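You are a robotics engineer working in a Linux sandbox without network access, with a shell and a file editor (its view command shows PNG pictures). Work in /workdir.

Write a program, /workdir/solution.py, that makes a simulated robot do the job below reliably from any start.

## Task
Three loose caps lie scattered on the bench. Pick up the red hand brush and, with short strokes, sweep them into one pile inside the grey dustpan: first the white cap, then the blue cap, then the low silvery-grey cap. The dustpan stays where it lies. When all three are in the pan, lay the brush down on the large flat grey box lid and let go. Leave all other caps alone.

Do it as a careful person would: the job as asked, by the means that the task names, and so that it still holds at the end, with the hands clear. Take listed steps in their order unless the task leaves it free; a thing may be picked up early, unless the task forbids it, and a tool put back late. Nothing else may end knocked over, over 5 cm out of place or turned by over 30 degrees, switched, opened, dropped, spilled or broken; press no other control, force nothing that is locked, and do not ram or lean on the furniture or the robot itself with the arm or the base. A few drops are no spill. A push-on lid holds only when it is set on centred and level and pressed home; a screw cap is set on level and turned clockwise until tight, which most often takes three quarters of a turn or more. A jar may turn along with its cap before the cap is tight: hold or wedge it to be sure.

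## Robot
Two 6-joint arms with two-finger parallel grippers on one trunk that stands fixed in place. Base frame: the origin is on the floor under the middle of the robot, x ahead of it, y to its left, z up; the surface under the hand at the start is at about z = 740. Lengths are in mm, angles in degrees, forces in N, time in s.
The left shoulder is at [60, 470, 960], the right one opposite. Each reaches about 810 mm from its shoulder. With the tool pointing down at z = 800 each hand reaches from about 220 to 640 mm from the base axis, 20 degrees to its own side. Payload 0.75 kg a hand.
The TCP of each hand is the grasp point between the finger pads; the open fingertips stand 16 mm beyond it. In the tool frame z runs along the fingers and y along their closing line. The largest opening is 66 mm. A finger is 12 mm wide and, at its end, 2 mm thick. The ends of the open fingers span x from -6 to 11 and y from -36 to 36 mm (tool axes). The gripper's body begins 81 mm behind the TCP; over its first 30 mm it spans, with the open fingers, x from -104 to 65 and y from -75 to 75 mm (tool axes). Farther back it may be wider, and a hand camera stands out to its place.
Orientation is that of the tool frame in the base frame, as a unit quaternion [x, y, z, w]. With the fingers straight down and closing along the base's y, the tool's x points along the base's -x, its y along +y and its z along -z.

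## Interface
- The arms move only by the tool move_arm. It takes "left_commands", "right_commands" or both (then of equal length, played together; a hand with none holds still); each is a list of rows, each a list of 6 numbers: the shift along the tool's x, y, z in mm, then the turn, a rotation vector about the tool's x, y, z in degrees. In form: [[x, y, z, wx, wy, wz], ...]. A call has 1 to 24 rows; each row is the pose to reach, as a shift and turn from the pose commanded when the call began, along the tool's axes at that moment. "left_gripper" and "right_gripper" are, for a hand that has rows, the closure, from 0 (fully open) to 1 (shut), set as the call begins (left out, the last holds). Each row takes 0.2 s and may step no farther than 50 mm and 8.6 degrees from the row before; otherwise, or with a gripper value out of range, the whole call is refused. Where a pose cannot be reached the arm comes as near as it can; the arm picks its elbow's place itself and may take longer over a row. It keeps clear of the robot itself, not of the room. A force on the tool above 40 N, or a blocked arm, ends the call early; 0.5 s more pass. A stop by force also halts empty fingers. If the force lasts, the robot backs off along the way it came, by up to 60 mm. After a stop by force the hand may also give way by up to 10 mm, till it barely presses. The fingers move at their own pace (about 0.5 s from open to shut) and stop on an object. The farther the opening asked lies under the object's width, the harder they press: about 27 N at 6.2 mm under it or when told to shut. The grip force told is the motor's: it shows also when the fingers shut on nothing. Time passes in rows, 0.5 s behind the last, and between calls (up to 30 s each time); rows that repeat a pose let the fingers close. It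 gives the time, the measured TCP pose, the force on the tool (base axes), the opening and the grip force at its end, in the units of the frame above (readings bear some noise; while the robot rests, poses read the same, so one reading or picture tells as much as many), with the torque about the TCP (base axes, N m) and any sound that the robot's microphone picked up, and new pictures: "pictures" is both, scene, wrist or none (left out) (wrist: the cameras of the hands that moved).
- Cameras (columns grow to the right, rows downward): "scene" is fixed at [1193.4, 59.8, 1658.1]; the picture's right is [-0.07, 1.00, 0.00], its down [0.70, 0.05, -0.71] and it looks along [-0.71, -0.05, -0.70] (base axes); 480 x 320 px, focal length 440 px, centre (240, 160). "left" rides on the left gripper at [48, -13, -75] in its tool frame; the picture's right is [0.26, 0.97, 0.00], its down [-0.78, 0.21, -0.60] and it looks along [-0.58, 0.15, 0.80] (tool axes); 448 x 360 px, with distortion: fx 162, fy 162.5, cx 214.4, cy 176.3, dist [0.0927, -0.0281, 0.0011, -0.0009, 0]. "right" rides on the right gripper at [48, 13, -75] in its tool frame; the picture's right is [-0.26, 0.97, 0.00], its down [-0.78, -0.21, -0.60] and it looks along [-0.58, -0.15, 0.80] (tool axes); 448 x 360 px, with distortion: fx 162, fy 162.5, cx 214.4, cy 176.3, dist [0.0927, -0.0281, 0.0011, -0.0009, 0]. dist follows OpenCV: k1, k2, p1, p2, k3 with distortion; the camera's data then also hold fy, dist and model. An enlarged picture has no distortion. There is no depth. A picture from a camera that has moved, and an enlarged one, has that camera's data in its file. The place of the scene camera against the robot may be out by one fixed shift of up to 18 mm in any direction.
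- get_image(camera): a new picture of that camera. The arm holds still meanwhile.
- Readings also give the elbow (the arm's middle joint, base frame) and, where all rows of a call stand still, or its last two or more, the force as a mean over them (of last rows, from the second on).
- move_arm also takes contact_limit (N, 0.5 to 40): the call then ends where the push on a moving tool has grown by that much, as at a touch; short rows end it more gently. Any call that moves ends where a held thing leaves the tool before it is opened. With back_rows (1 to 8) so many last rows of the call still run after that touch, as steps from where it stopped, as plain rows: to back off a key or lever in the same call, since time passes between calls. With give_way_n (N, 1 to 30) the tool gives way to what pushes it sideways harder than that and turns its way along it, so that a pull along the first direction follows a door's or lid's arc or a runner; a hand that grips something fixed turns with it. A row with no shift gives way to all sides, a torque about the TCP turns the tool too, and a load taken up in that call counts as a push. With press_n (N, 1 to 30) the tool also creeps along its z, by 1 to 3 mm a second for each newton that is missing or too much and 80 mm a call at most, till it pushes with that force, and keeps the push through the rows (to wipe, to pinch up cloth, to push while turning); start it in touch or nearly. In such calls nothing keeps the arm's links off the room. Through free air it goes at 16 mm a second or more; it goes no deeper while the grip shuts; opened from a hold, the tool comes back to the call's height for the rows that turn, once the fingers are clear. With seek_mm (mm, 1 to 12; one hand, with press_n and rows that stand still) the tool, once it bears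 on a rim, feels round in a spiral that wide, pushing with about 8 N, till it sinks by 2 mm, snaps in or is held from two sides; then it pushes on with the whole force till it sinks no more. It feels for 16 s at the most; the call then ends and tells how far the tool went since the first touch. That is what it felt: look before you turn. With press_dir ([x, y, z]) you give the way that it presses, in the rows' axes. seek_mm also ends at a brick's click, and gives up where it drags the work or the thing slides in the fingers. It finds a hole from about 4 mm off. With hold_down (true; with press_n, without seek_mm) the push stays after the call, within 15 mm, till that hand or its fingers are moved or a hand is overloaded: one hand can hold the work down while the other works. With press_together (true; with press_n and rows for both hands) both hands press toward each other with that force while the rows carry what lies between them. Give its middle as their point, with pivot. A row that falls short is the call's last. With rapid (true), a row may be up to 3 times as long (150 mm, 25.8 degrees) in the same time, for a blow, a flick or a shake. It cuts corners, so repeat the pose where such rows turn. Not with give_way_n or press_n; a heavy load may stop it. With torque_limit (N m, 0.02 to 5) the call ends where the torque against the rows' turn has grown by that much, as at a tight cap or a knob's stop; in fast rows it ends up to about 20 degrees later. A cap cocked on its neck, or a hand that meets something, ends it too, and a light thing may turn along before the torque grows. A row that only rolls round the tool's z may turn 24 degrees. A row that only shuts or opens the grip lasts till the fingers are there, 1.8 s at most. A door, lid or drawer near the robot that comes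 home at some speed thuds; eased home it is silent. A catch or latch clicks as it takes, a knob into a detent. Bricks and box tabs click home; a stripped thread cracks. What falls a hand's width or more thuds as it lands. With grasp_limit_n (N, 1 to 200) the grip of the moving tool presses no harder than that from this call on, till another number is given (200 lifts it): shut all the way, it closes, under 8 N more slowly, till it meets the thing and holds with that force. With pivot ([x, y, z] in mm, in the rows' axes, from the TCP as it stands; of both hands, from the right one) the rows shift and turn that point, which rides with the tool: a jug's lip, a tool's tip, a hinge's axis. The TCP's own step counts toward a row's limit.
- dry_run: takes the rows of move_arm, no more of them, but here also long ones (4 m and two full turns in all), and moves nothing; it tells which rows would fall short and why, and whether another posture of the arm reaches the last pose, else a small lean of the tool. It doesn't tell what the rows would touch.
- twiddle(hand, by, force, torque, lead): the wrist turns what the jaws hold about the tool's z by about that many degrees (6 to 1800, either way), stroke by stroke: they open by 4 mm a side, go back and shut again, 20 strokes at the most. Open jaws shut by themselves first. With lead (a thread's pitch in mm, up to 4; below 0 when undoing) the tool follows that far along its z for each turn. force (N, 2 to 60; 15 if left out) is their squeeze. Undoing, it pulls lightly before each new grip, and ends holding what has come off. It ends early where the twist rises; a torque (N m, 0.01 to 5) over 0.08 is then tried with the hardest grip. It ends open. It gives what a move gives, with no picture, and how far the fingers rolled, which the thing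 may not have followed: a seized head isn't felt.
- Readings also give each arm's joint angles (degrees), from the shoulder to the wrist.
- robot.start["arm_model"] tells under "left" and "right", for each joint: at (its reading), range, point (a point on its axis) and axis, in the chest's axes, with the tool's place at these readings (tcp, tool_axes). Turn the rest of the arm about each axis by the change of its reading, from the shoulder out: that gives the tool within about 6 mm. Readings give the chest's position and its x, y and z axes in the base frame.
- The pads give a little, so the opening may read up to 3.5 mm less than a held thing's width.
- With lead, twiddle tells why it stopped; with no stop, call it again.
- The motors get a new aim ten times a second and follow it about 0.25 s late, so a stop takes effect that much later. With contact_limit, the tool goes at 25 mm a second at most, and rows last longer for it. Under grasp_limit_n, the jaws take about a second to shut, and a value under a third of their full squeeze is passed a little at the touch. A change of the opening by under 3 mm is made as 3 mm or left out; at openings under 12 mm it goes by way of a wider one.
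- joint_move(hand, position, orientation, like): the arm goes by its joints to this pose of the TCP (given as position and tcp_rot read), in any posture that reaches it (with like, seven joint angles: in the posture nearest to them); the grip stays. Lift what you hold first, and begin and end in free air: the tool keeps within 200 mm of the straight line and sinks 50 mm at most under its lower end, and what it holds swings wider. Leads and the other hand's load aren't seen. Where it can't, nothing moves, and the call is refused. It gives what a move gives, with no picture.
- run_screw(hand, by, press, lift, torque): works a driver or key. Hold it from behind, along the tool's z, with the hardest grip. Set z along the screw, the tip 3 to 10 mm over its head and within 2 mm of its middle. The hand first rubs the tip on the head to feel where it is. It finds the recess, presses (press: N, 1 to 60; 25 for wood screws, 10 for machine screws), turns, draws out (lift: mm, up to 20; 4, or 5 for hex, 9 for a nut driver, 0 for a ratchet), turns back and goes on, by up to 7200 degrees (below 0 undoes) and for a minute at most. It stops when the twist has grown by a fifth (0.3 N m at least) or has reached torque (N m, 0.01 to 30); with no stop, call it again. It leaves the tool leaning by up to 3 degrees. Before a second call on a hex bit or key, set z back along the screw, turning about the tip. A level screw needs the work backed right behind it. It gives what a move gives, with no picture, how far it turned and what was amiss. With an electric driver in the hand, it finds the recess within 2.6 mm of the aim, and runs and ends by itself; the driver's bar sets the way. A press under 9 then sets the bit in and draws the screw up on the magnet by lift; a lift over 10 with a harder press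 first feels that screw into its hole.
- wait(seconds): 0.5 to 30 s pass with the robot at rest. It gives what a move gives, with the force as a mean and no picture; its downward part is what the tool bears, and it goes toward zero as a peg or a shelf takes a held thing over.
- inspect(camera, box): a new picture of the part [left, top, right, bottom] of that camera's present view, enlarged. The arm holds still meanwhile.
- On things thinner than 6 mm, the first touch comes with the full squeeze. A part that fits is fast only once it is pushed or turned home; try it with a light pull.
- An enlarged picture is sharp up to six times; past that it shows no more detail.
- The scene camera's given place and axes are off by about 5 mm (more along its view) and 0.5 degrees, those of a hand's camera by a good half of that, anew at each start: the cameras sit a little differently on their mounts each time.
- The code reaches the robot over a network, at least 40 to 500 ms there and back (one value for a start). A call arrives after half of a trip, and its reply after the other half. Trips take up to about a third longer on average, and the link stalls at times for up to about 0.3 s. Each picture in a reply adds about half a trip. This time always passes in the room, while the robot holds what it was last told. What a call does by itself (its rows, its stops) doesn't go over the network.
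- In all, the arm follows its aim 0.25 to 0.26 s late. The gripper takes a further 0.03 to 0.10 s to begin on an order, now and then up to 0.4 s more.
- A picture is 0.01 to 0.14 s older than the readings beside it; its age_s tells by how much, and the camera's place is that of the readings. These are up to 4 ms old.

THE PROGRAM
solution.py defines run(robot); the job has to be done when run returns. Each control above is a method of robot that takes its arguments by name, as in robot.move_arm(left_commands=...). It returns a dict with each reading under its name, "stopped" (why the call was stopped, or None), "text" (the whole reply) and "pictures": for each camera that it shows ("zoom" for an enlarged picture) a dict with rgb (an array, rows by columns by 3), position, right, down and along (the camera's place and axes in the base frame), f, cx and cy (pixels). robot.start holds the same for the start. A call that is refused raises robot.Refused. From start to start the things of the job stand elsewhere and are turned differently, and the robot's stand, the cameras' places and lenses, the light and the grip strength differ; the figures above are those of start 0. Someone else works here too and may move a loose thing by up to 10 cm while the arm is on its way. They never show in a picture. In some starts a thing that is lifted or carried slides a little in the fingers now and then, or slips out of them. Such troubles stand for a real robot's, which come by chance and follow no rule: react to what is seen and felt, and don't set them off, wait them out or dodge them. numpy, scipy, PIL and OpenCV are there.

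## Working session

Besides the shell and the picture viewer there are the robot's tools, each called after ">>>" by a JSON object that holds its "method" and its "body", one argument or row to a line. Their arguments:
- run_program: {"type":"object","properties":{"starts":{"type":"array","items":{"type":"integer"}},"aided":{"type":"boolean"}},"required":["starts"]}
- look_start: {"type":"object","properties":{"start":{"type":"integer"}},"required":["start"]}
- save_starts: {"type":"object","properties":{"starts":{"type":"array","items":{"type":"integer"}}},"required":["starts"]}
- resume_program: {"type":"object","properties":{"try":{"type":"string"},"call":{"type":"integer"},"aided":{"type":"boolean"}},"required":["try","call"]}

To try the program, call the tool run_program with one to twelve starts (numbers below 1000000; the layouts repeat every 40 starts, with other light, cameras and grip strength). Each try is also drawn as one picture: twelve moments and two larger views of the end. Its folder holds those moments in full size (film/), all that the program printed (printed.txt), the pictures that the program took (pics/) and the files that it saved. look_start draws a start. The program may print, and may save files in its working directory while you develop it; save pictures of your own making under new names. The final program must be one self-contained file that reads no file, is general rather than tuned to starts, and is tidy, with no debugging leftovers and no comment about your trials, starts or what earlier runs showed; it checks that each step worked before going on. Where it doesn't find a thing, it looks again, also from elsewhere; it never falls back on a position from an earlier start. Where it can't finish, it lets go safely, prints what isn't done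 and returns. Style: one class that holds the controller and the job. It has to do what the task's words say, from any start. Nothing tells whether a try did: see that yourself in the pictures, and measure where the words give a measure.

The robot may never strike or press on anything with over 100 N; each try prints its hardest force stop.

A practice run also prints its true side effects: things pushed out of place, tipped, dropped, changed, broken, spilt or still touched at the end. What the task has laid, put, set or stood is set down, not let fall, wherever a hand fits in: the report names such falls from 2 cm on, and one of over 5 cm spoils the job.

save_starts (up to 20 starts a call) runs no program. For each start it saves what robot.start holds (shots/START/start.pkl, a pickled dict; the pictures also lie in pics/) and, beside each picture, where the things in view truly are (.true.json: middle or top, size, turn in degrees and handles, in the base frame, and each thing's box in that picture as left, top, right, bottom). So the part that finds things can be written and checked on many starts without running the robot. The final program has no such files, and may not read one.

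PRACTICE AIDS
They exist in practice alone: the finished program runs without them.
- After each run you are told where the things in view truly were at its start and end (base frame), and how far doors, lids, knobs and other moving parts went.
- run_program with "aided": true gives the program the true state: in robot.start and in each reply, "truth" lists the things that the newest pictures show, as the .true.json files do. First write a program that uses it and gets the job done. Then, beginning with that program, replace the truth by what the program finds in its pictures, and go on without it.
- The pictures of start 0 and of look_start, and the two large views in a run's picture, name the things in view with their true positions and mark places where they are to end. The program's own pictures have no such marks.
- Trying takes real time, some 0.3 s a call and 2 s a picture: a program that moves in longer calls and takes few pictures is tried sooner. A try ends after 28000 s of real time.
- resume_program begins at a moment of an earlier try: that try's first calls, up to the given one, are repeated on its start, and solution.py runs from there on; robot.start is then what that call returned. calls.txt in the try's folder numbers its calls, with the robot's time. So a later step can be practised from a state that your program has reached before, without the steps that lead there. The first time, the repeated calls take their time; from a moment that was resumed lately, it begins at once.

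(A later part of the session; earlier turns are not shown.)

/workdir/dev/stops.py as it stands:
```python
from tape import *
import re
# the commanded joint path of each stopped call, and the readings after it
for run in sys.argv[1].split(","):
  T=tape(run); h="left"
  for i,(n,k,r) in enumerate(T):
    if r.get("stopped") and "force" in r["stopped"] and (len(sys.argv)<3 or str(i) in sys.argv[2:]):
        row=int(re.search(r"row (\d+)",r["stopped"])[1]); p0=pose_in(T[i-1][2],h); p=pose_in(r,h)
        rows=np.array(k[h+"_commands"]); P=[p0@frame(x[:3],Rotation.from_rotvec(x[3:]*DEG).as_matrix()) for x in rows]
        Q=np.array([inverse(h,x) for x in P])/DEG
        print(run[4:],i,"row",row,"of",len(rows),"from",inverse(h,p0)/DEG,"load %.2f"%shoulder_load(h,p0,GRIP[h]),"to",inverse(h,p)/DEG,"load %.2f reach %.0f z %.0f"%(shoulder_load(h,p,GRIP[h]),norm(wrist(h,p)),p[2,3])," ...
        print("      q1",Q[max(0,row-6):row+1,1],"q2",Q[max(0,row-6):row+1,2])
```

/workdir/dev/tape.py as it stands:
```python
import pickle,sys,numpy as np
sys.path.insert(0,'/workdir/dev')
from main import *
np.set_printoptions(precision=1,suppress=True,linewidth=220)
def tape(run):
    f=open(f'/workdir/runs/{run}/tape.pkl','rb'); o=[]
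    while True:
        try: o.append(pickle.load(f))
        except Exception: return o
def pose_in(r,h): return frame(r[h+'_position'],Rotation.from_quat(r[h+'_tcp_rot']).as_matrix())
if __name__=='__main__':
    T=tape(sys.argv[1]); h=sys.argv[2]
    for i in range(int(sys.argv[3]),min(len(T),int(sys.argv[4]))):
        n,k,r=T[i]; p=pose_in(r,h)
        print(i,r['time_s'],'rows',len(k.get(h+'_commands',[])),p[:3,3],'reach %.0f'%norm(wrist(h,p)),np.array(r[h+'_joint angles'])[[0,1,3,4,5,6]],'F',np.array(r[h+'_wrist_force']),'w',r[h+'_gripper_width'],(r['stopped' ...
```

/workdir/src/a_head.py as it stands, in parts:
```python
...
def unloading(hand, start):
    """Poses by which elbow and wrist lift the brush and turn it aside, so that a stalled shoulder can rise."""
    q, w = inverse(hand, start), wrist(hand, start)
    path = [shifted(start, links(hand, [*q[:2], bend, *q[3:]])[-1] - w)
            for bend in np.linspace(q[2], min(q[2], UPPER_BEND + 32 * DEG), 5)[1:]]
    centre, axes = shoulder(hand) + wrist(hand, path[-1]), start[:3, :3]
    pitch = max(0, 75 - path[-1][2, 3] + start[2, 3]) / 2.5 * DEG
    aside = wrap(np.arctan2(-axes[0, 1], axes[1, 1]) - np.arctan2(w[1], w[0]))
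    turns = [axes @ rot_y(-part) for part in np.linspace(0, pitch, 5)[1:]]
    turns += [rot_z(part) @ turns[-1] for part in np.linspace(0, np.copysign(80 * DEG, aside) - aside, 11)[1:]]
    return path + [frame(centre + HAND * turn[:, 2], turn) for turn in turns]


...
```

```bash
cd /workdir; cat src/f_job.py
```

```text
    # ---------------------------------------------------------------- handling the brush

    def note_fall(self):
        """The brush is no longer in the hand; the map keeps only a rough idea of where it went."""
        self.note_brush(self.pose(self.holder) @ np.linalg.inv(self.grip), BENCH)
        self.found.discard("brush")

    def note_brush(self, pose, z):
        self.guess("brush", [*pose[:2, 3], z, np.arctan2(pose[1, 0], pose[0, 0]), 0, 0])
        self.holder = None

    def footprint(self):
        """The level frame on the bench or lid under the brush's handle, with x toward its head."""
        *_, z, yaw, _, roll = self.state[SLOT["brush"]]
        z -= min(RESTS, key=lambda rest: abs(rest[2] - roll))[0]
        return frame([*apply(self.pose_of("brush"), (0, 0, HANDLE_HEIGHT))[:2], BENCH if z < BENCH + 9 else z], rot_z(yaw))

    def clasp(self, hand, grip, width, opening=66, force=200, run_in=0):
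        """Shut the fingers on the brush where it is about this wide, from this pose over its footprint."""
        if self.opening(hand) < 60:
            self.set_grip(hand, 66)
        in_place = self.check_brush(hand)
        self.found.discard("brush")
        if not in_place:
            raise InterruptedError("the brush isn't where it was")
        target = self.footprint() @ grip
        ready = target @ frame([0, 0, -run_in])
        self.fly(hand, ready, **{hand + "_gripper": 1 - opening / 66})
        self.move({hand: self.descent(hand, ready) + straight(ready, target, 10, 5)})
        self.set_grip(hand, 0, force)
        if abs(self.opening(hand) - width) > 7:
            self.set_grip(hand, 66)
            raise InterruptedError("the grip missed the brush")
        return target

    def take(self, hand, grip):
        """Pick the standing brush up: with the left hand by its handle, with the right by its head."""
        target = self.clasp(hand, raised(eased(hand, grip), 3), WIDTH[hand])
        if self.opening(hand) < 20.6:  # the handle lies behind the pads, where it can roll
            self.set_grip(hand, 40)
            self.move({hand: [raised(target, 7)]})
            self.set_grip(hand, 0)
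        self.holder, self.grip, self.seats = hand, grip, [(0, 0)]
        self.loosen(hand, 2 * WOBBLE_SPREAD)
        self.move({hand: self.flight(hand, target)})
        if hand == "left":
            self.settle()

    def settle(self):
        """Ease the left hand's grip for a moment, so that the head sinks till the butt rests under the camera."""
        self.set_grip("left", 0, SOFT_GRIP)
        self.play({"left": [self.sent["left"]] * 2}, pictures=True, grasp_limit_n=200, left_gripper=1.0)
        self.seats = []
        self.note_seat(self.view_of("left"))

    def touch_down(self, hand, target):
        """Lower the brush step by step, in a soft grip that lets it swing level, till the bench bears it.

        The hand then stays behind. The right hand also feels the push; the left one's camera sees the head lift.
        """
        watched = hand == "left"
        height, pitch, lags, forces = 11 + watched * self.seat()[1], 0, [], []
        self.move({hand: self.descent(hand, lifted(hand, target, 2 * height + 8))}, touching=True)
        self.set_grip(hand, 0, SOFT_GRIP)
        while height > -25 and pitch > -2 * DEG:
            pose = lifted(hand, target, height)
            self.move({hand: [pose] * 2}, touching=True, pictures=watched)
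            if watched:
                self.seats = []
                self.note_seat(self.view_of(hand))
                pitch = self.seat()[0] - np.arcsin((self.pose(hand) @ np.linalg.inv(self.grip))[2, 0])
            lags.append(self.pose(hand)[2, 3] - pose[2, 3])
            forces.append(self.reply[hand + "_wrist_force"][2])
            if pitch < 3 * DEG and lags[-1] - min(lags[0], 0) > (4.5 if lags[-1] > lags[-2:][0] + 3 else 9):
                break
            if not watched and forces[-1] > max(np.median(forces), 2) + 5:
                break
            height -= np.clip(140 * pitch, 5, 12)
        if pitch < -2 * DEG:
            self.move({hand: [lifted(hand, self.pose(hand), min(-30 * pitch, 4))]}, touching=True)

    def put(self, pose):
        """Stand the brush on its bristles in this pose, and let go."""
        hand, target = self.holder, pose @ eased(self.holder, self.grip)
        self.fly(hand, target)
        self.touch_down(hand, target)
        self.let_go(pose)

    def let_go(self, pose, opening=66, run_out=0):
        """Open the fingers on the brush, which stands in this pose, and lift the hand off it."""
        hand = self.holder
        self.relax(hand)
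        self.note_brush(pose, pose[2, 3])
        self.set_grip(hand, self.opening(hand) + 5)
        self.set_grip(hand, opening)
        if run_out:
            self.move({hand: [self.pose(hand) @ frame([0, 0, -run_out])]})
        self.move({hand: self.flight(hand, self.pose(hand))})
        self.found.add("brush")

    def get_brush(self, hand):
        """Bring the brush into this hand for sweeping, well seated."""
        if self.holder == "left" and self.seat()[0] < -4 * DEG:
            self.settle()
        if self.holder == hand == "left" and (self.seat()[1] > MOST_SLIDE or abs(self.seat()[0]) > 12 * DEG):
            self.put_aside()
        for _ in range(5):
            if self.holder == hand and self.grip is GRIP[hand]:
                return
            if not self.holder:
                self.stand_brush()
            if not self.holder and self.can_take(hand, GRIP[hand]):
                self.take(hand, GRIP[hand])
            else:
                self.hand_to(hand, [GRIP[hand]])
        raise InterruptedError(f"the brush didn't come into the {hand} hand")

    def put_aside(self):
        brush = self.pose(self.holder) @ np.linalg.inv(self.grip)
        spot = self.free_spot([(self.holder, self.grip)], brush)
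        if spot is not None:
            self.put(spot)

    def can_take(self, hand, grip, opening=66):
        brush, body = self.footprint(), body_points(grip, opening)[-6:]
        points = apply(brush, body[:, :3])
        room = self.terrain().room[level_at(points[:, 2]), cells_at(points)] - body[:, 3]
        return room.min() > 0 and all(reachable(hand, shifted(brush @ grip, 5 * way(a * DEG)), grip) for a in range(0, 360, 90))

    def stand_brush(self):
        """Make sure that the brush is on the map and stands on its bristles."""
        for _ in range(7):
            if not self.known("brush"):
                self.find_brush()
            roll = self.state[SLOT["brush"]][5]
            if not roll:
                return
            side = round(np.sin(roll))
            if not side or not self.roll_over(side):
                self.turn_over(side)
            self.found.discard("brush")
        raise RuntimeError("the brush doesn't stay on its bristles")

    def roll_over(self, side):
        """Roll the brush from its side onto its back where it lies, if a hand has room for that."""
        for along, tilt, hand, facing in product((-80, -112), (0, 15, -15), SIDE, (1, -1)):
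            grips = rolling(along, side, facing, tilt * DEG)
            path = [self.footprint() @ grip for grip in grips]
            turns = np.ptp([inverse(hand, pose) for pose in path], axis=0)
            if turns.max() < 150 * DEG and all(self.can_take(hand, grip, 44) for grip in grips[::7]):
                self.clasp(hand, grips[0], 31, opening=44, run_in=25)
                self.holder, self.grip = hand, pinch(along, HANDLE_HEIGHT, facing, tilt * DEG, -side * 135 * DEG)
                try:
                    self.move({hand: path}, touching=True)
                finally:
                    if self.holder:
                        self.let_go(self.footprint(), 44, run_out=30)
                return True
        return False

    def turn_over(self, side):
        """Lift the toppled brush by its handle, so that it hangs, and lay it down the other way round.

        From its back it comes onto its bristles, from its side onto the other side, with room to roll it.
        """
        height, last_tilt = (22, 20) if side else (HANDLE_HEIGHT + 4, 45)
        for along, hand, tilt, facing in product((-112, -80, -128), SIDE, (0, 20, 35, 48, -20, -35), (1, -1)):
            grip = pinch(along, 15 if side else 13, facing, tilt * DEG)
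            if not self.can_take(hand, grip, 34):
                continue
            arc = [(rot_y(p) @ [along - TUFT_TIP, 0, height], t) for p, t in np.linspace((68, 45), (0, last_tilt), 16) * DEG]
            laying = [pinch(TUFT_TIP + x, z, -facing, t) for (x, _, z), t in arc]
            later = rolling(-80, -side, 1, 0)[::7] if side else [GRIP[hand] if hand == "left" else HEAD_GRIPS[0]]
            spot = self.free_spot([(hand, pose) for pose in laying[::15] + later],
                                  self.footprint() @ frame([0, 0, 0], rot_z(np.pi)), margin=80 if side else 40)
            if spot is not None:
                break
        else:
            raise RuntimeError("no hand reaches the toppled brush")
        start = self.clasp(hand, grip, 21, opening=44, force=SOFT_GRIP)
        self.holder, self.grip = hand, pinch(along, HANDLE_HEIGHT, -facing, 90 * DEG)
        upright = frame(start[:3, 3], (self.footprint() @ pinch(along, 0, facing, 0))[:3, :3])

        def hang_and_lay():
            self.move({hand: self.flight(hand, with_wrist(hand, upright, np.clip(norm(wrist(hand, start)), 380, 480), 0))})
            self.set_grip(hand, 0)
            self.fly(hand, spot @ laying[0])
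            self.move({hand: self.descent(hand, spot @ laying[0]) + [spot @ pose for pose in laying]}, touching=True)
            self.let_go(spot, 44 if side else 66)

        self.persist(hang_and_lay, lambda: not self.holder, 4)

    def hand_to(self, hand, grips):
        """Stand the brush where this hand can take it by one of these grips."""
        if self.holder:
            brush, givers = self.pose(self.holder) @ np.linalg.inv(self.grip), [(self.holder, self.grip)]
        else:
            brush, givers = self.pose_of("brush"), [("left", GRIP["left"]), *(("right", grip) for grip in HEAD_GRIPS)]
            givers = [giver for giver in givers if self.can_take(*giver)]
        for giver, grip in product(givers[:6], grips[:6]):
            spot = self.free_spot([giver, (hand, grip)], brush)
            if spot is not None:
                if not self.holder:
                    self.take(*giver)
                self.put(spot)
                return
        raise RuntimeError(f"the brush can't be brought within reach of the {hand} hand")

    def lid_spot(self, grip):
        """The pose nearest the lid's middle in which the right hand can stand the brush by this grip."""
        lid, options = self.pose_of("lid"), []
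        for x, y, heading in product(range(-60, 61, 15), range(-45, 46, 15), np.arange(0, 360, 15) * DEG):
            pose = frame([x, y, LID_HEIGHT], rot_z(heading))
            margin = (LID_HALF - abs(apply(pose, [(-142, 0, 0), (-25, 0, 0), (142, 0, 0)])[:, :2])).min(1)
            if margin[1:].min() > 8:
                options.append((np.hypot(x, y) + 0.6 * max(0, 20 - margin[0]), lid @ pose))
        for _, pose in sorted(options, key=lambda option: option[0]):
            if all(reachable("right", shifted(pose @ grip, 8 * way(a * DEG)), grip) for a in range(0, 360, 90)):
                return pose
        return None

    def find_lid(self):
        views, tried = [], []
        for _ in range(3):
            corners = apply(self.pose_of("lid"), list(product(np.linspace(-159, 159, 4), (-119, 0, 119), [LID_HEIGHT + 3])))
            views.append(self.look("right", corners, tried=tried))
            if views[-1] is not None and views[-1].seen["lid"]:
                return
        self.found.discard("lid")
        self.survey()

    def lay_brush(self):
        """One step toward having the brush on the lid; sets laid once it is seen there."""
        if self.holder == "right" and self.lid_spot(self.grip) is not None:
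            self.put(self.lid_spot(self.grip))
            return
        if not self.holder:
            if not self.known("brush") or local(self.pose_of("lid"), self.spot_of("brush"))[2] > 9:
                self.laid = self.brush_on_lid()
                if self.laid:
                    return
            self.stand_brush()
            self.find_lid()
            grips = [grip for grip in HEAD_GRIPS if self.can_take("right", grip)][:10]
            prices = [np.inf if spot is None else 3 * rank + norm((spot[:3, 3] - self.spot_of("lid"))[:2])
                      for rank, spot in enumerate(map(self.lid_spot, grips))]
            if np.isfinite(prices).any():
                self.take("right", grips[np.argmin(prices)])
                return
        self.hand_to("right", [grip for grip in HEAD_GRIPS if self.lid_spot(grip) is not None])

    def brush_on_lid(self):
        self.find_brush()
        self.find_lid()
        points = local(self.pose_of("lid"), apply(self.pose_of("brush"), [(-25, 0, 57), (125, 0, 57)]))
        return bool((abs(points[:, :2]) < LID_HALF).all())

    # ---------------------------------------------------------------- sweeping

    def stroke_pose(self, name, stroke, at, seat=(0, 0)):
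        """The tool's pose when a stroke has carried the cap this far."""
        cap, (pitch, slide) = stroke.start * [1, 1, 0] + at * way(stroke.direction), seat
        brush = shifted(brush_at_cap(stroke.direction, stroke.hold, CAPS[name]), cap)
        tip = apply(brush, (TUFT_TIP, 0, 0))
        floor = 3.0 * (self.in_pan(apply(brush, (stroke.hold[1], 0, 0)), 10) or self.edge_room(tip) < 0)
        return raised(tipped(brush @ self.grip, -pitch), HOVER + floor + slide)

    def sweep_stroke(self, name, stroke):
        """One stroke. The lip catches a slow cap, so the cap is set before it and then flicked over."""
        hand, length, flick = self.holder, stroke.length, stroke.mounts and stroke.gap < LIP_GAP + 10
        if stroke.mounts:
            slant = np.cos(stroke.direction - self.state[SLOT["pan"]][3])
            length = stroke.gap + FLICK_TO / slant if flick else stroke.gap - LIP_GAP
        self.fly(hand, self.stroke_pose(name, stroke, -stroke.run_up, self.seat()), pictures=True)
        self.note_seat(self.view_of(hand))
        if self.seat()[1] > MOST_SLIDE + 3:
            return
        steps = np.linspace(-stroke.run_up, length + 7 * stroke.drags, int(np.ceil((length + stroke.run_up) / 22)) + 1)
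        *push, back = [self.stroke_pose(name, stroke, at, self.seat()) for at in (*steps, length - 10 * (not stroke.drags))]
        if flick:
            self.move({hand: self.descent(hand, push[0])}, touching=True)
        self.guess(name, [*(stroke.start + length * way(stroke.direction)), 0, 0, 0])
        self.stroke = stroke
        if flick:
            self.move({hand: push[-1:]}, touching=True, rapid=True)
        else:
            self.move({hand: self.descent(hand, push[0]) + push + [push[-1], raised(back, 4)]}, touching=True)

    def sweep_step(self, name):
        """Look at a cap and give it one stroke; it counts as swept once it is seen in the pile."""
        margin = {"left": np.inf, None: 55, "right": 0}[self.holder]
        hand = "right" if self.for_right_hand(name, 0 if "left" in self.stuck else margin) else "left"
        hand = "left" if "right" in self.stuck else hand
        self.get_brush(hand)
        self.find_cap(name)
        if self.pan_age > 5:
            self.find_pan("left")
            self.find_cap(name)
        if self.stroke:
            self.learn(self.stroke, self.spot_of(name))
        self.stroke = None
        if hand == "right" and not self.for_right_hand(name, 0):
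            return
        self.get_brush(hand)
        stroke = self.next_stroke(name)
        if stroke:
            self.stuck.clear()
            self.sweep_stroke(name, stroke)
        elif np.isfinite(self.pile_price(self.spot_of(name))):
            self.swept.append(name)
        else:
            self.stuck.add(hand)
            if len(self.stuck) > self.for_right_hand(name, 0):
                raise RuntimeError(f"the brush can't take the {name} cap to the pan's mouth")

    def for_right_hand(self, name, margin):
        cap = self.spot_of(name)
        return from_shoulder("left", cap) > EASY_SWEEP + margin and from_shoulder("right", cap) < EASY_SWEEP + 30

    # ---------------------------------------------------------------- the job

    def persist(self, step, done, tries):
        """Repeat a step till done; a step that was interrupted is taken up from the state it left."""
        mishaps = 0
        for _ in range(tries):
            try:
                step()
            except InterruptedError as mishap:
                print("trying again:", mishap)
                mishaps += 1
                if mishaps > 8:
                    break
            if done():
                return
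        raise RuntimeError("too many tries")

    def withdraw(self):
        """Set down the brush if a hand still has it, and take both hands away."""
        if self.holder:
            self.put_aside()
        for hand in SIDE:
            self.rest(hand)

    def work(self):
        try:
            self.persist(self.survey, lambda: len(self.found) >= len(EDGES) + len(CAPS), 2)
            for name in CAPS:
                self.persist(lambda: self.sweep_step(name), lambda: name in self.swept, 45)
            self.persist(self.lay_brush, lambda: self.laid, 14)
        except (RuntimeError, self.robot.Refused) as trouble:
            undone = [f"the {name} cap isn't in the pan" for name in CAPS if name not in self.swept]
            print(f"stopping: {trouble}; not done:", ", ".join(undone + ["the brush isn't on the lid"]))
        try:
            self.withdraw()
        except (InterruptedError, self.robot.Refused) as trouble:
            print("the hands couldn't withdraw:", trouble)


def run(robot):
    Sweeper(robot).work()
```

```bash
cd /workdir; sed -i 's|start\[2, 3\]) / 2.5 \* DEG|start[2, 3]) / 3.8 * DEG|' src/a_head.py; grep -n "3.8" src/a_head.py; ./build.sh dbg; cat build.sh; ls dev; cat dev/dbg* | head -120
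```

```text
245:    pitch = max(0, 75 - path[-1][2, 3] + start[2, 3]) / 3.8 * DEG
1699 ../dev/main.py
#!/bin/bash
cd /workdir/src; cat a_head.py b_move.py c_see.py d_look.py e_plan.py f_job.py > ../dev/main.py
if [ -n "$1" ]; then cat ../dev/main.py "../dev/$1.py" > ../solution.py; else cp ../dev/main.py ../solution.py; fi
python3 -m py_compile ../solution.py; wc -l ../dev/main.py
__pycache__
base.py
bench.py
camerr.py
collect.py
common.py
cover.py
cover2.py
ctl.py
dbg.py
dragx.py
dx.py
ed.py
errmodel.py
exp.py
f.sh
far.py
fexp.py
gap.py
gexp.py
gexp_body.py
hexp.py
hist.py
hp.py
hyst.py
hyst2.py
inhand.py
jexp.py
kicks.py
lay.py
lg.sh
lip.py
main.py
mock.py
mont.py
offline.py
offline2.py
offvar.py
panmoves.py
pexp.py
pexp_body.py
plan.py
plantest.py
planviz.py
plat.py
prof.pkl
puts.py
replay.py
rgrip.py
rput.py
rput2.py
rput3.py
seat.pkl
seat.py
seat2.py
seat3.py
seat4.py
seat5.py
seat6.py
seat7.py
seatdata.py
see.py
short.py
slides.pkl
slides.py
slides2.py
slides3.py
slides4.py
slides5.py
slides6.py
slides7.py
slip.py
stops.py
t1.py
t2.py
t3.py
t_bias.py
t_cap.py
t_f2.py
t_f3.py
t_f4.py
t_f5.py
t_f6.py
t_fl.py
t_force.py
t_see.py
t_st.py
t_tip.py
t_x.py
tape.py
texp.py
tops.py
tput.py
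tputr.py
truecam.py
views.py
xg.py


# ---- debugging footer
import pickle, time, traceback
np.set_printoptions(precision=1, suppress=True, linewidth=220)
LOG = open("log.txt", "w")


def log(*a):
    print(*a, file=LOG, flush=True)


class Tape:
    def __init__(s, robot):
        s.robot, s.start, s.Refused, s.n, s.pics = robot, robot.start, robot.Refused, 0, 0
        s.file = open("tape.pkl", "wb"); pickle.dump(("start", {}, dict(robot.start)), s.file)
        s.truth = []
        s.note(robot.start)

    def note(s, r):
        if r.get("truth"): s.truth = r["truth"]

    def __getattr__(s, name):
        def call(**k):
            r = getattr(s.robot, name)(**k); s.n += 1
            pickle.dump((name, k, dict(r, state=s.me.state.copy(), holder=s.me.holder)), s.file); s.file.flush(); s.note(r)
            if r.get("stopped"): log("   STOPPED", s.n, r["stopped"][:50])
            return r
        return call


def true_of(truth, name, near):
    kinds = {"white": "ribbed cap", "blue": "ribbed cap", "grey": "short-shot cap", "pan": "dustpan", "lid": "packing box lid", "brush": "hand brush"}
    c = [t for t in truth if t["name"] == kinds.get(name)]
    if not c: return None
    t = min(c, key=lambda t: norm(np.array(t.get("centre", t.get("top")))[:2] - near[:2]))
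    p, a = np.array(t.get("centre", t.get("top")), float), t.get("yaw", 0) * DEG
    if name == "pan": p, a = p + 171.5 * way(a), a + np.pi
    return p, a


def err(self, name):
    v = self.state[SLOT[name]]; t = true_of(self.robot.truth, name, v)
    o = f"{name}{v[:2].round().astype(int)}"
    if name not in CAPS: o += f"/{wrap(v[3]) / DEG:.0f}"
    if name == "brush": o += f"/r{v[5] / DEG:.0f}/z{v[2] - BENCH:.0f}"
    if t is not None:
        o += f" e{(v[:2] - t[0][:2]).round().astype(int)}"
        if name not in CAPS: o += f"/{wrap((v[3] - t[1]) * (2 if name == 'lid' else 1)) / DEG / (2 if name == 'lid' else 1):.1f}"
    return o


def traced(name, after=None):
    inner = getattr(Sweeper, name)

    def outer(self, *a, **k):
        try:
            r = inner(self, *a, **k)
        except Exception as e:
            log(f"[{self.robot.n} {self.reply['time_s']:.0f}s] {name} raised {str(e)[:40]}"); raise
        log(f"[{self.robot.n} {self.reply['time_s']:.0f}s] {name}", after(self, r, *a, **k) if after else "")
        return r
    setattr(Sweeper, name, outer)


def stroke_text(self, st, name):
    at = local(self.pose_of("pan"), self.spot_of(name))[:2]
    if st is None: return f"{name} at {at} stays"
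    return (f"{name} at {at} dir {wrap(st.direction) / DEG:.0f} turn {wrap(st.direction - self.state[SLOT['pan']][3]) / DEG:.0f} L {st.length} hold {(st.hold / [1, 1, DEG, DEG]).round()}"
            f" {'MOUNT gap %.0f' % st.gap if st.mounts else ''} price {st.price:.1f}")


def seat_text(self):
    return f"{self.seat()[0] / DEG:.0f}/{self.seat()[1]:.0f}" if self.seats else ""


def cap_text(self, r, name):
    e = getattr(self, "expected", {}).pop(name, None); o = ""
    if e is not None:
        d = rot_z(-e[1]) @ (self.spot_of(name) - e[0]); o = f" OFF along {d[0]:.0f} side {d[1]:.0f}"
    return err(self, name) + " " + err(self, "pan") + f" age {self.pan_age} seat {seat_text(self)} w {self.opening('left'):.1f}" + o


def swept_text(self, r, name, st):
    self.expected = {name: (self.spot_of(name), st.direction)}
    return ""


traced("survey", lambda self, r: "\n   " + "\n   ".join(err(self, n) for n in (*EDGES, *CAPS)) + f"\n   offs {self.state[:12] / DEG}")
traced("take", lambda self, r, hand, *a: f"{hand} w {self.opening(hand):.1f} seat {seat_text(self)}")
traced("settle", lambda self, r: seat_text(self))
traced("put", lambda self, r, pose: err(self, "brush"))
traced("check_brush", lambda self, r, hand: f"{hand} {r} " + err(self, "brush"))
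traced("search_brush", lambda self, r, *a: self.dbg)
traced("find_brush", lambda self, r: err(self, "brush"))
traced("find_pan", lambda self, r, hand: err(self, "pan"))
traced("find_lid", lambda self, r: err(self, "lid"))
traced("find_cap", cap_text)
traced("next_stroke", stroke_text)
traced("sweep_stroke", swept_text)
traced("look", lambda self, r, hand, *a, **k: f"{hand} {r.seen if r else None}")
traced("track_caps", lambda self, r, *a: r)


_print = print
def print(*a, **k):
    _print(*([str(x)[:70] for x in a] if "file" not in k and a[0] == "trying again:" else a), **k)


def run(robot):
    t = time.time(); s = Sweeper(Tape(robot)); s.robot.me = s
    try:
        s.work()
    except Exception:
        log(traceback.format_exc()); print("CRASH", traceback.format_exc().splitlines()[-3:])
    print(f"calls {s.robot.n} swept {len(s.swept)} laid {s.laid} wall {time.time() - t:.0f}")
```

```bash
cd /workdir; cat src/d_look.py
```

```text
    def see_cap(self, name, ring):
        """Update a cap from a ring that was taken for it."""
        view, height = ring.view, CAPS[name] + 1
        rim = ring.rims[CAPS[name]]
        value = np.array([*rim[:2], BENCH, 0, 0, 0])
        if not self.known(name) or norm(rim[:2] - self.spot_of(name)[:2]) > 9:
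            self.guess(name, value)
        start = self.state.copy()
        start[SLOT[name]] = value
        pixel = ring.pixels[CAPS[name]]
        state, cov, _, _ = self.solve(view, name, np.array([(0, 0, height)] * 2), pixel, np.eye(2), 1.2, start)
        self.accept(name, state, cov)

    def track_caps(self, view, middle, lost):
        """Update the caps that a view shows round a place, and give their names; a lost cap may be anywhere."""
        rings = self.rings(view, middle[:2] - 170, middle[:2] + 170)

        def merit(name, ring):
            if ring is None:
                return 0.0
            if (ring.blue > 0.35) != (name == "blue"):
                return -np.inf
            spread = 8 + min(12, np.sqrt(self.cov[SLOT[name], SLOT[name]][0, 0]))
            looks = {"white": 8 * min(0, ring.light - 0.05), "grey": -4 * max(0, ring.light - 0.1), "blue": 2}[name]
            strayed = np.log1p((norm((ring.spot - self.spot_of(name))[:2]) / spread) ** 2)
            return 16 * (ring.score - 0.36) + looks - (min(strayed, 2.2) if name == lost else strayed)

        best = max(permutations(rings + [None] * len(CAPS), len(CAPS)), key=lambda pick: sum(map(merit, CAPS, pick)))
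        seen = [(name, ring) for name, ring in zip(CAPS, best) if ring]
        for name, ring in seen:
            self.see_cap(name, ring)
        return [name for name, _ in seen]

    def search_caps(self, views):
        """Find the caps anywhere in these views and tell them apart by their colour."""
        groups = []
        rings = [ring for view in views for ring in self.rings(view, np.array([150, -350]), np.array([820, 560]))]
        for ring in sorted(rings, key=lambda ring: -ring.score):
            near = [group for group in groups if norm((group[0].spot - ring.spot)[:2]) < 32]
            if near:
                near[0].append(ring)
            elif ring.score > 0.52:
                groups.append([ring])
        groups.sort(key=lambda group: -sum(ring.score - 0.4 for ring in group))
        blue = [group for group in groups if group[0].blue > 0.35]
        pale = [group for group in groups if group[0].blue <= 0.35][:2]
        pale.sort(key=lambda group: -min(ring.light for ring in group))
        if not blue or len(pale) < 2:
            return False
        white, grey = (min(ring.light for ring in group) for group in pale)
        if white < grey + 0.08:
            return False
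        for name, group in zip(CAPS, (pale[0], blue[0], pale[1])):
            for ring in group:
                self.see_cap(name, ring)
        return True

    # ---------------------------------------------------------------- looking

    def survey(self):
        """Find everything, from more and more places till all is found."""
        rounds = [
            [((380, 330, 1120), 0, 12, (340, -300, 1120), 0, -5), ((500, 330, 1090), 0, 25, (440, -330, 1100), 0, 15),
             ((470, 110, 1040), 0, 20, (380, -380, 1080), 70, 5), ((280, 130, 1100), 0, -10, (380, -280, 1000), 90, 20),
             ((340, 170, 1090), 0, -5, (430, -280, 1000), 90, 30), ((430, 130, 1000), -90, 30, (380, -330, 1080), -40, 0),
             ((400, 260, 1060), -75, 12, (330, -540, 1100), -20, 0)],
            [((420, 420, 1090), 60, 10, (400, -200, 1050), 40, 10), ((380, 150, 1050), -30, 5, (330, -420, 1150), 0, 0),
             ((280, 90, 1050), -20, -10, (430, -330, 1000), 75, 25), ((560, 300, 1050), -60, 20, (520, -380, 1050), 50, 20),
             ((330, 450, 1150), 0, 0, (420, -540, 1100), 0, 20)]]
        views = []
        for stations in rounds:
            for station in stations:
                targets = {hand: tool(at, heading * DEG, tilt * DEG)
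                           for hand, (at, heading, tilt) in zip(SIDE, (station[:3], station[3:]))}
                self.move({hand: self.flight(hand, target) for hand, target in targets.items()}, pictures=True)
                views += [self.view_of(hand) for hand in SIDE]
            left, right = views[0::2], views[1::2]
            if not self.known("pan"):
                self.search(left[-len(stations):], "pan", (520, 300), (300, 320), ALL_ROUND)
            if not self.known("bench"):
                self.search(left, "bench", (210, 500), (80, 220), np.arange(-3, 4) * 2 * DEG)
            if not self.known("lid"):
                self.search(right, "lid", (560, -300), (220, 300), np.arange(0, 180, 3) * DEG)
                for view, name in product(views, ("lid", "bench")):
                    if self.known(name) and (view.hand == "left") == (name == "lid"):
                        self.track(view, name)
            if not self.known("brush"):
                self.search_brush(right, (360, -280), (240, 340))
            if self.known("bench") and not self.known("white"):
                self.search_caps(views)
            missing = [name for name in (*EDGES, *CAPS) if not self.known(name)]
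            if not missing:
                return
        raise RuntimeError("not found: " + ", ".join(missing))

    def viewpoint(self, hand, wanted, welcome, tried):
        """A pose from which the hand's camera sees the wanted points, and if it can the welcome ones."""
        holding, lens, land = self.holder == hand, self.lens[hand], self.terrain(CAPS)
        if holding:
            tilts, heights, aims = (40, 26), (0, 60), ((-0.62, -0.66), (-0.85, -0.58), (-0.5, -0.5), (-0.9, -0.8))
        else:
            tilts, heights, aims = (0, 18, 36), (110, 190), ((0.1, -0.55), (0.5, -0.5), (-0.2, -0.7), (0.05, -0.3))
        points, middle = np.vstack([wanted, welcome]), wanted.mean(0)
        now, options = inverse(hand, self.pose(hand)), []
        for heading, tilt, height in product(np.arange(0, 360, 15) * DEG, tilts, heights):
            upright = tool(shoulder(hand) * [1, 1, 0] + [250, 0, 0], heading, tilt * DEG)
            upright = raised(upright, self.aloft(hand, upright)[2, 3] + height)
            for x, y in aims:
                camera = upright @ lens.mount
                ray = camera[:3, :3] @ [x * SIDE[hand], y, 1]
                pose = shifted(upright, middle - camera[:3, 3] - ray * (middle[2] - camera[2, 3]) / ray[2])
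                if not reachable(hand, pose, self.grip if holding else None):
                    continue
                camera = pose @ lens.mount
                eye = camera[:3, 3]
                seen = sample(lens.free[holding], project(lens, camera, points)[None])[0] > 0
                sight = points + (eye - points) * (np.linspace(3, 50, 30)[:, None, None] / (eye[2] - points[:, 2:]))
                seen &= (land.height[cells_at(sight)] < sight[..., 2] - BENCH).all(0)
                score = 10 * seen[:len(wanted)].mean() + 2.5 * seen[len(wanted):].sum() / max(len(welcome), 1)
                score -= 0.8 * abs(inverse(hand, pose) - now).max() + norm(eye - middle) / 250
                options.append((score - sum(4 * np.exp(-(norm(eye - other) / 110) ** 2) for other in tried), pose))
        return max(options, key=lambda option: option[0])[1] if options else None

    def look(self, hand, wanted, welcome=np.zeros((0, 3)), tried=None):
        """Take a picture of some points, and update the pan, the lid and the bench from it."""
        if self.holder == "left" and self.seat()[1] > MOST_SLIDE:
            self.put_aside()
        pose = self.viewpoint(hand, wanted, welcome, tried or [])
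        if pose is None:
            return None
        self.fly(hand, pose, pictures=True)
        view = self.view_of(hand)
        if tried is not None:
            tried.append((pose @ view.lens.mount)[:3, 3])
        self.loosen(hand, WOBBLE_SPREAD / 2)
        self.loosen("pan", [1.5, 1.5, 0, 0.3 * DEG, 0, 0])
        view.seen = {name: self.track(view, name) for name in ("pan", "bench", "lid")}
        self.pan_age = {True: 0, None: self.pan_age + 1, False: np.inf}[view.seen["pan"]]
        self.note_seat(view)
        return view

    def note_seat(self, view):
        """Measure how the brush sits in the left hand, by where its head ends and how wide its handle shows."""
        if not self.holder == view.hand == "left":
            return
        lens, camera, middle = view.lens, GRIP["left"] @ view.lens.mount, np.array([GRIP_ALONG, 0, HANDLE_HEIGHT])
        slopes = np.arange(24, -40, -0.25) * DEG
        ends = middle + [[rot_y(slope) @ [HEAD_ARM, side, -0.5] for slope in slopes] for side in range(-12, 13, 4)]
        cast = np.median((view.colour - view.grey[..., None])[(view.free > 0) & (view.red < 0.1)], 0)
        red, green, blue = np.moveaxis(sample(view.colour, project(lens, camera, ends)) - cast, -1, 0)
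        pink = np.median(red - green - 0.2 * np.maximum(0, green - blue), 0)
        slope = slopes[np.clip(pink - 0.12, -0.1, 0.03).cumsum().argmax()]
        pixels = grid((170, 1), (440, 170), 3, 0)[..., :2].reshape(-1, 2)
        rays = cv2.undistortPoints(((pixels - lens.centre) / lens.focal)[:, None], np.eye(3), np.array(lens.dist))[:, 0]
        rays = np.column_stack([rays, np.ones(len(rays))]) @ camera[:3, :3].T
        votes = np.where(sample(view.red, pixels[None])[0] > 0.25, 1, -0.6)

        def agreement(seat):
            axis, offset = rot_y(slope - seat[0] / HEAD_ARM)[:, 0], middle + [0, seat[1], -seat[0]] - camera[:3, 3]
            across = np.cross(axis, rays)
            return ((abs(across @ offset) < HANDLE_RADIUS * norm(across)) & (np.cross(across, axis) @ offset > 0)) @ votes

        slide, _ = max(product(range(-12, 27), (-3, -1.5, 0, 1.5, 3)), key=agreement)
        self.seats.append((slope, slide + 3.5))  # the handle's corners make it look that much nearer

    def seat(self):
        """The pitch of the brush in the left hand and how far it has slid down; in doubt, its tip is taken as low."""
        slope, slide = np.maximum(np.median(self.seats[-3:], 0), self.seats[-1])
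        return slope - slide / HEAD_ARM, slide

    def lip_points(self):
        return apply(self.pose_of("pan"), list(product((0, PAN_LIP), np.linspace(-118, 118, 7), [8])))

    def find_pan(self, hand):
        views, tried = [], []
        for _ in range(4):
            view = self.look(hand, self.lip_points(), tried=tried)
            if view is None:
                break
            views.append(view)
            if view.seen["pan"]:
                return
        if not views or not self.search(views, "pan", self.spot_of("pan")[:2], (160, 160), ALL_ROUND):
            raise RuntimeError("the dustpan isn't to be seen")
        self.pan_age = 0

    def find_cap(self, name):
        """Look at a cap: where it should be, then round that place, then all over the bench."""
        last, tried = self.spot_of(name), []
        spots = [last, last] + [last + 100 * way(a * DEG) for a in range(0, 360, 72)]
        spots += sorted(grid((270, -150), (760, 560), 160, BENCH).reshape(-1, 3), key=lambda spot: norm(spot - last))
        ring = np.array([r * way(a * DEG) + [0, 0, z] for r, z in ((29, 10), (48, 26)) for a in range(0, 360, 45)])
        for count in range(len(spots)):
            spot = spots[count]
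            near = norm(spot - self.spot_of("pan")) < 260
            view = self.look("left", spot + ring, self.lip_points()[:None if near else 0], tried)
            if view is not None and name in self.track_caps(view, spot, name if count else None):
                if not count or norm(self.spot_of(name) - spot) < 40:
                    return
                spots.insert(count + 1, self.spot_of(name))
        raise RuntimeError(f"the {name} cap isn't to be seen")

    def brush_points(self):
        return apply(self.pose_of("brush"), list(product(np.linspace(-160, 160, 9), (-30, 30), [HANDLE_HEIGHT])))

    def over_lid(self, points):
        return (abs(local(self.pose_of("lid"), points)[..., :2]) < LID_HALF).all(-1)

    def find_brush(self):
        """Look at the brush from two places or more, with the nearer hand, and find out how it lies."""
        last, views, tried = self.spot_of("brush"), [], []
        points, z = self.brush_points(), BENCH + LID_HEIGHT * self.over_lid(apply(self.pose_of("brush"), BRUSH_MIDDLE))
        for shift in [np.zeros(3)] * 3 + [170 * way(a * DEG) for a in range(0, 360, 60)]:
            view = self.look("left" if (last + shift)[1] > -30 else "right", points + shift, tried=tried)
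            views += [view] if view is not None else []
            if len(views) > 1 and self.search_brush(views[-3:], (last + shift)[:2], (170, 170), z):
                return
        self.found.discard("brush")
        self.survey()

    def check_brush(self, hand):
        """Whether the hand sees the brush, its butt too, from close by where the map has it; the map is refined."""
        before, tried = self.spot_of("brush"), []
        self.loosen("brush", [4, 4, 1, 1 * DEG, 0, 0])
        for _ in range(3):
            view = self.look(hand, self.brush_points(), tried=tried)
            if view is None or not self.track(view, "brush") or norm(self.spot_of("brush") - before) > 25:
                return False
            if (self.snap(view, "brush", self.state, 2)[0][:, 0] < -128).sum() > 2:
                break
        return True
```

>>> {"method": "run_program", "body": {
  "starts": [44,157,84,117],
  "aided": true
}}

```text
start 44: the program ran to its end; ended at 1204 s after 466 calls; force stops 0; side effects: none; picture: runs/062_start44/film.png
truly, at the start (base frame, mm): hand brush middle [379.0, -182.0, 779.0], turned 100.0 degrees; ribbed cap middle [526.0, -41.0, 753.0], turned 153.0 degrees; dustpan middle [572.0, 293.0, 772.0], turned 62.0 degrees; ribbed cap middle [400.0, 10.0, 753.0], turned -90.0 degrees; short-shot cap middle [264.0, 94.0, 748.0], turned 130.0 degrees; packing box lid middle [567.0, -292.0, 749.0], turned 87.0 degrees; left bench drawer middle [333.0, 150.0, 616.0], slid to 0.0 (shut 0.0, open 360.0)
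truly, at the end (base frame, mm): hand brush middle [565.0, -278.0, 797.0], turned 103.0 degrees; ribbed cap middle [586.0, 303.0, 757.0], turned 154.0 degrees; dustpan middle [572.0, 285.0, 772.0], turned 65.0 degrees; ribbed cap middle [643.0, 318.0, 757.0], turned -90.0 degrees; short-shot cap middle [608.0, 364.0, 753.0], turned 105.0 degrees; packing box lid middle [567.0, -292.0, 749.0], turned 87.0 degrees; marker pen middle [490.0, -650.0, 749.0], turned -70.0 degrees; sponge middle [590.0, -640.0, 756.0]
truly, parts that move: left bench drawer slides from 0 (shut) to 360 (open) mm: 0 at the start, 0 to 0 on the way, 0 at the end; mould cleaner spray button slides from 0 (shut) to 3 (open) mm: -0 at the start, -0 to -0 on the way, -0 at the end; mould release spray button slides from 0 (shut) to 3 (open) mm: -0 at the start, -0 to -0 on the way, -0 at the end; rust guard spray button slides from 0 (shut) to 3 (open) mm: -0 at the start, -0 to -0 on the way, -0 at the end
calls 466 swept 3 laid True wall 881

start 157: the program ran to its end; ended at 1372 s after 522 calls; force stops 0; side effects: none; picture: runs/062_start157/film.png
truly, at the start (base frame, mm): hand brush middle [289.0, -409.0, 779.0], turned 80.0 degrees; ribbed cap middle [619.0, -124.0, 753.0], turned -173.0 degrees; dustpan middle [526.0, 182.0, 772.0], turned 44.0 degrees; ribbed cap middle [402.0, -101.0, 753.0], turned -125.0 degrees; short-shot cap middle [263.0, -11.0, 748.0], turned -112.0 degrees; packing box lid middle [548.0, -408.0, 749.0], turned -90.0 degrees
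truly, at the end (base frame, mm): hand brush middle [544.0, -402.0, 797.0], turned 105.0 degrees; ribbed cap middle [527.0, 200.0, 756.0], turned -157.0 degrees; dustpan middle [526.0, 182.0, 772.0], turned 44.0 degrees; ribbed cap middle [582.0, 181.0, 757.0], turned -136.0 degrees; short-shot cap middle [573.0, 240.0, 753.0], turned -95.0 degrees; packing box lid middle [548.0, -408.0, 749.0], turned -90.0 degrees; marker pen middle [490.0, -750.0, 749.0], turned -70.0 degrees
truly, parts that move: mould cleaner spray button slides from 0 (shut) to 3 (open) mm: -0 at the start, -0 to -0 on the way, -0 at the end; rust guard spray button slides from 0 (shut) to 3 (open) mm: -0 at the start, -0 to -0 on the way, -0 at the end
calls 522 swept 3 laid True wall 993

start 84: the program ran to its end; ended at 1364 s after 489 calls; force stops 1, the hardest at 40 N; side effects: none; picture: runs/062_start84/film.png
truly, at the start (base frame, mm): hand brush middle [379.0, -182.0, 779.0], turned 100.0 degrees; ribbed cap middle [526.0, -41.0, 753.0], turned 153.0 degrees; dustpan middle [572.0, 293.0, 772.0], turned 62.0 degrees; ribbed cap middle [400.0, 10.0, 753.0], turned -90.0 degrees; short-shot cap middle [264.0, 94.0, 748.0], turned 130.0 degrees; packing box lid middle [567.0, -292.0, 749.0], turned 87.0 degrees
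truly, at the end (base frame, mm): hand brush middle [574.0, -276.0, 797.0], turned 103.0 degrees; ribbed cap middle [586.0, 312.0, 757.0], turned 118.0 degrees; dustpan middle [571.0, 291.0, 772.0], turned 61.0 degrees; ribbed cap middle [645.0, 318.0, 757.0], turned -119.0 degrees; short-shot cap middle [614.0, 365.0, 753.0], turned 73.0 degrees; packing box lid middle [567.0, -292.0, 749.0], turned 87.0 degrees; marker pen middle [490.0, -650.0, 749.0], turned -70.0 degrees; sponge middle [590.0, -640.0, 756.0]
truly, parts that move: right bench drawer slides from 0 (shut) to 360 (open) mm: 0 at the start, 0 to 0 on the way, 0 at the end; mould cleaner spray button slides from 0 (shut) to 3 (open) mm: -0 at the start, -0 to -0 on the way, -0 at the end; mould release spray button slides from 0 (shut) to 3 (open) mm: -0 at the start, -0 to -0 on the way, -0 at the end; rust guard spray button slides from 0 (shut) to 3 (open) mm: -0 at the start, -0 to -0 on the way, -0 at the end
trying again: stopped in row 11 (left hand): the force on the tool passed its limit 
trying again: the brush left the hand
calls 489 swept 3 laid True wall 988

start 117: the program ran to its end; ended at 1692 s after 576 calls; force stops 0; side effects: none; picture: runs/062_start117/film.png
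truly, at the start (base frame, mm): hand brush middle [289.0, -409.0, 779.0], turned 80.0 degrees; ribbed cap middle [619.0, -124.0, 753.0], turned -173.0 degrees; dustpan middle [526.0, 182.0, 772.0], turned 44.0 degrees; ribbed cap middle [402.0, -101.0, 753.0], turned -125.0 degrees; short-shot cap middle [263.0, -11.0, 748.0], turned -112.0 degrees; packing box lid middle [548.0, -408.0, 749.0], turned -90.0 degrees
truly, at the end (base frame, mm): hand brush middle [544.0, -404.0, 797.0], turned 105.0 degrees; ribbed cap middle [538.0, 204.0, 757.0], turned -98.0 degrees; dustpan middle [521.0, 178.0, 772.0], turned 44.0 degrees; ribbed cap middle [590.0, 179.0, 757.0], turned -140.0 degrees; short-shot cap middle [596.0, 235.0, 753.0], turned -106.0 degrees; packing box lid middle [548.0, -408.0, 749.0], turned -90.0 degrees; marker pen middle [490.0, -750.0, 749.0], turned -70.0 degrees
truly, parts that move: mould cleaner spray button slides from 0 (shut) to 3 (open) mm: -0 at the start, -0 to -0 on the way, -0 at the end; rust guard spray button slides from 0 (shut) to 3 (open) mm: -0 at the start, -0 to -0 on the way, -0 at the end
calls 576 swept 3 laid True wall 1178
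```

View /workdir/runs/062_start84/film.png

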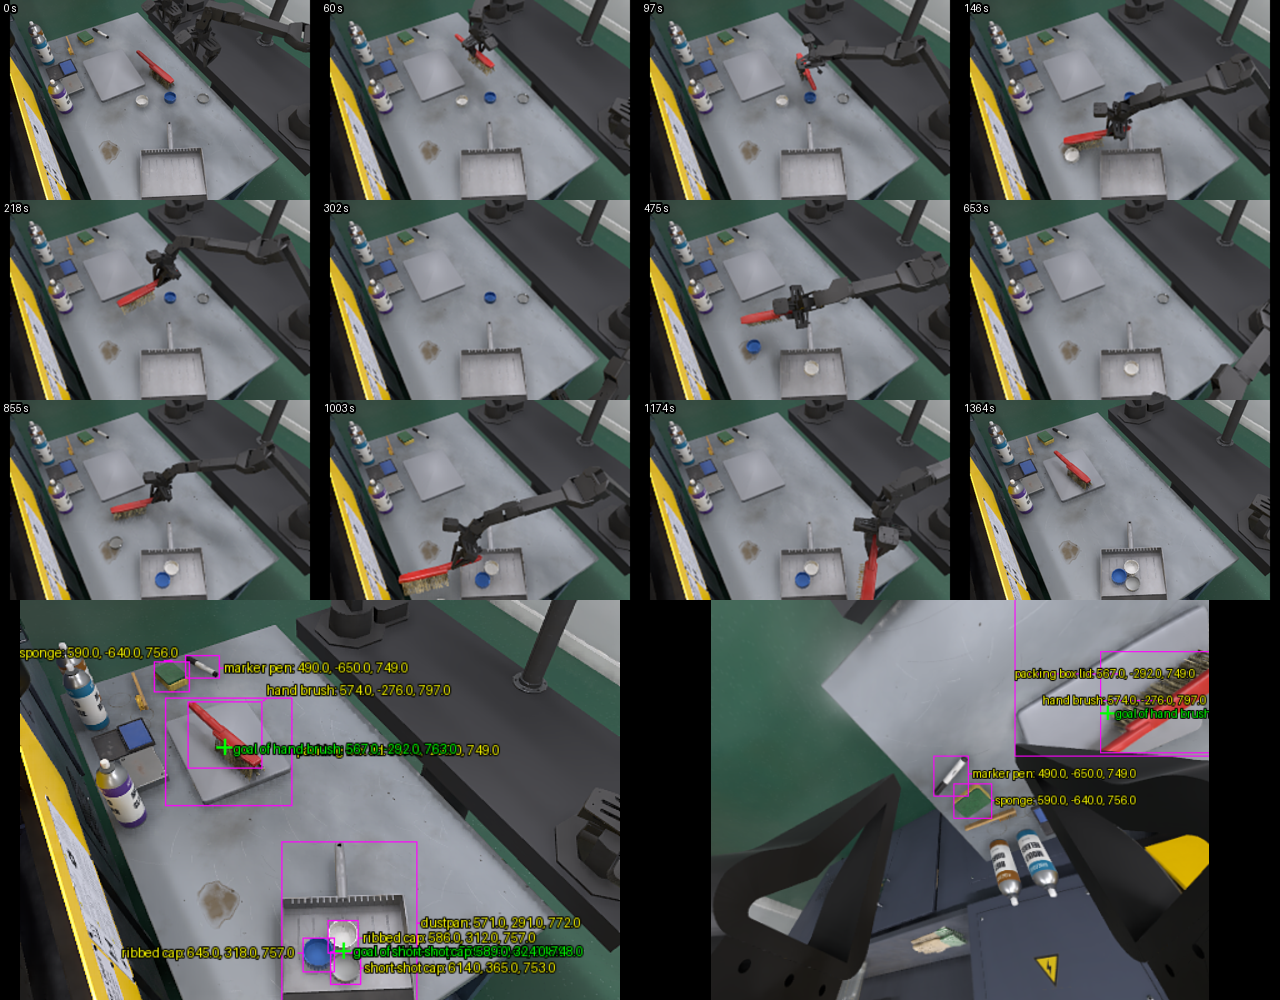

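```bash
cd /workdir; cp -r src src_062; grep -n -B6 -A14 "STOPPED" runs/062_start84/log.txt | cut -c1-200 | head -80; python3 dev/stops.py 062_start84 2>&1 | tail -20
```

```text
277-[345 965s] sweep_stroke 
278-[347 972s] look left {'pan': True, 'bench': None, 'lid': None}
279-[347 972s] track_caps ['grey']
280-[347 972s] find_cap grey[790 260] e[1 2] pan[662 443]/-119 e[10 -2]/-0.9 age 0 seat 3/2 w 21.8 OFF along 4 side -2
281-[347 972s] next_stroke grey at [ 98.1 200.5] dir 69 turn -172 L 85.0 hold [ 1. 25.  3. 14.]  price 62.1
282-[349 980s] sweep_stroke 
283:   STOPPED 350 stopped in row 11 (left hand): the force on the to
284-[350 983s] look raised stopped in row 11 (left hand): the force
285-[350 983s] find_cap raised stopped in row 11 (left hand): the force
286-[353 998s] look left {'pan': True, 'bench': None, 'lid': None}
287-[353 998s] track_caps ['grey']
288-[353 998s] find_cap grey[821 340] e[2 1] pan[662 442]/-119 e[10 -2]/-0.7 age 0 seat 5/4 w 21.8 OFF along 1 side 1
289-[353 998s] next_stroke grey at [ 13.7 188.3] dir 69 turn -172 L 50.0 hold [ 1. 25.  3. 28.]  price 46.9
290-[355 1006s] sweep_stroke 
291-[358 1022s] look left {'pan': True, 'bench': None, 'lid': None}
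292-[358 1022s] track_caps ['grey']
293-[358 1022s] find_cap grey[838 388] e[ 5 -1] pan[663 442]/-119 e[10 -2]/-0.8 age 0 seat 12/16 w 21.8 OFF along 1 side 2
294:   STOPPED 359 stopped in row 9 (left hand): the held thing left 
295-[359 1026s] put raised the brush left the hand
296-[360 1028s] look left {'pan': True, 'bench': False, 'lid': None}
297-[361 1032s] look left {'pan': True, 'bench': True, 'lid': True}
298-[361 1032s] search_brush [(36, 90), (8, -90), (70, 180)]
299-[361 1032s] find_brush brush[412 224]/89/r180/z70 e[ 9 -1]/-2.0
300-[363 1038s] look left {'pan': True, 'bench': True, 'lid': True}
301-[363 1038s] check_brush left True brush[413 226]/89/r180/z70 e[10  1]/-2.0
302-[375 1072s] look left {'pan': True, 'bench': True, 'lid': None}
303-[376 1075s] look left {'pan': True, 'bench': True, 'lid': True}
304-[376 1075s] search_brush [(110, 0), (1, -90), (-24, 180)]
305-[376 1075s] find_brush brush[335 229]/-91/r0/z2 e[6 1]/-1.0
306-[377 1079s] look left {'pan': True, 'bench': None, 'lid': None}
307-[377 1079s] check_brush left True brush[335 232]/-90/r0/z1 e[6 4]/-0.2
308-[383 1091s] settle 4/4
start84 350 row 11 of 24 from [ 15.1  58.4  51.7 -11.9  32.2   1. ] load 12.42 to [15.2 58.6 44.  -3.5 29.2 -9.1] load 12.76 reach 581 z 867 F [ 4.1 -1.6 -1. ]
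      q1 [59.6 59.6 59.6 59.6 59.6 59.6 59.6] q2 [41.8 41.8 41.8 41.8 41.8 41.8 41.8]
```

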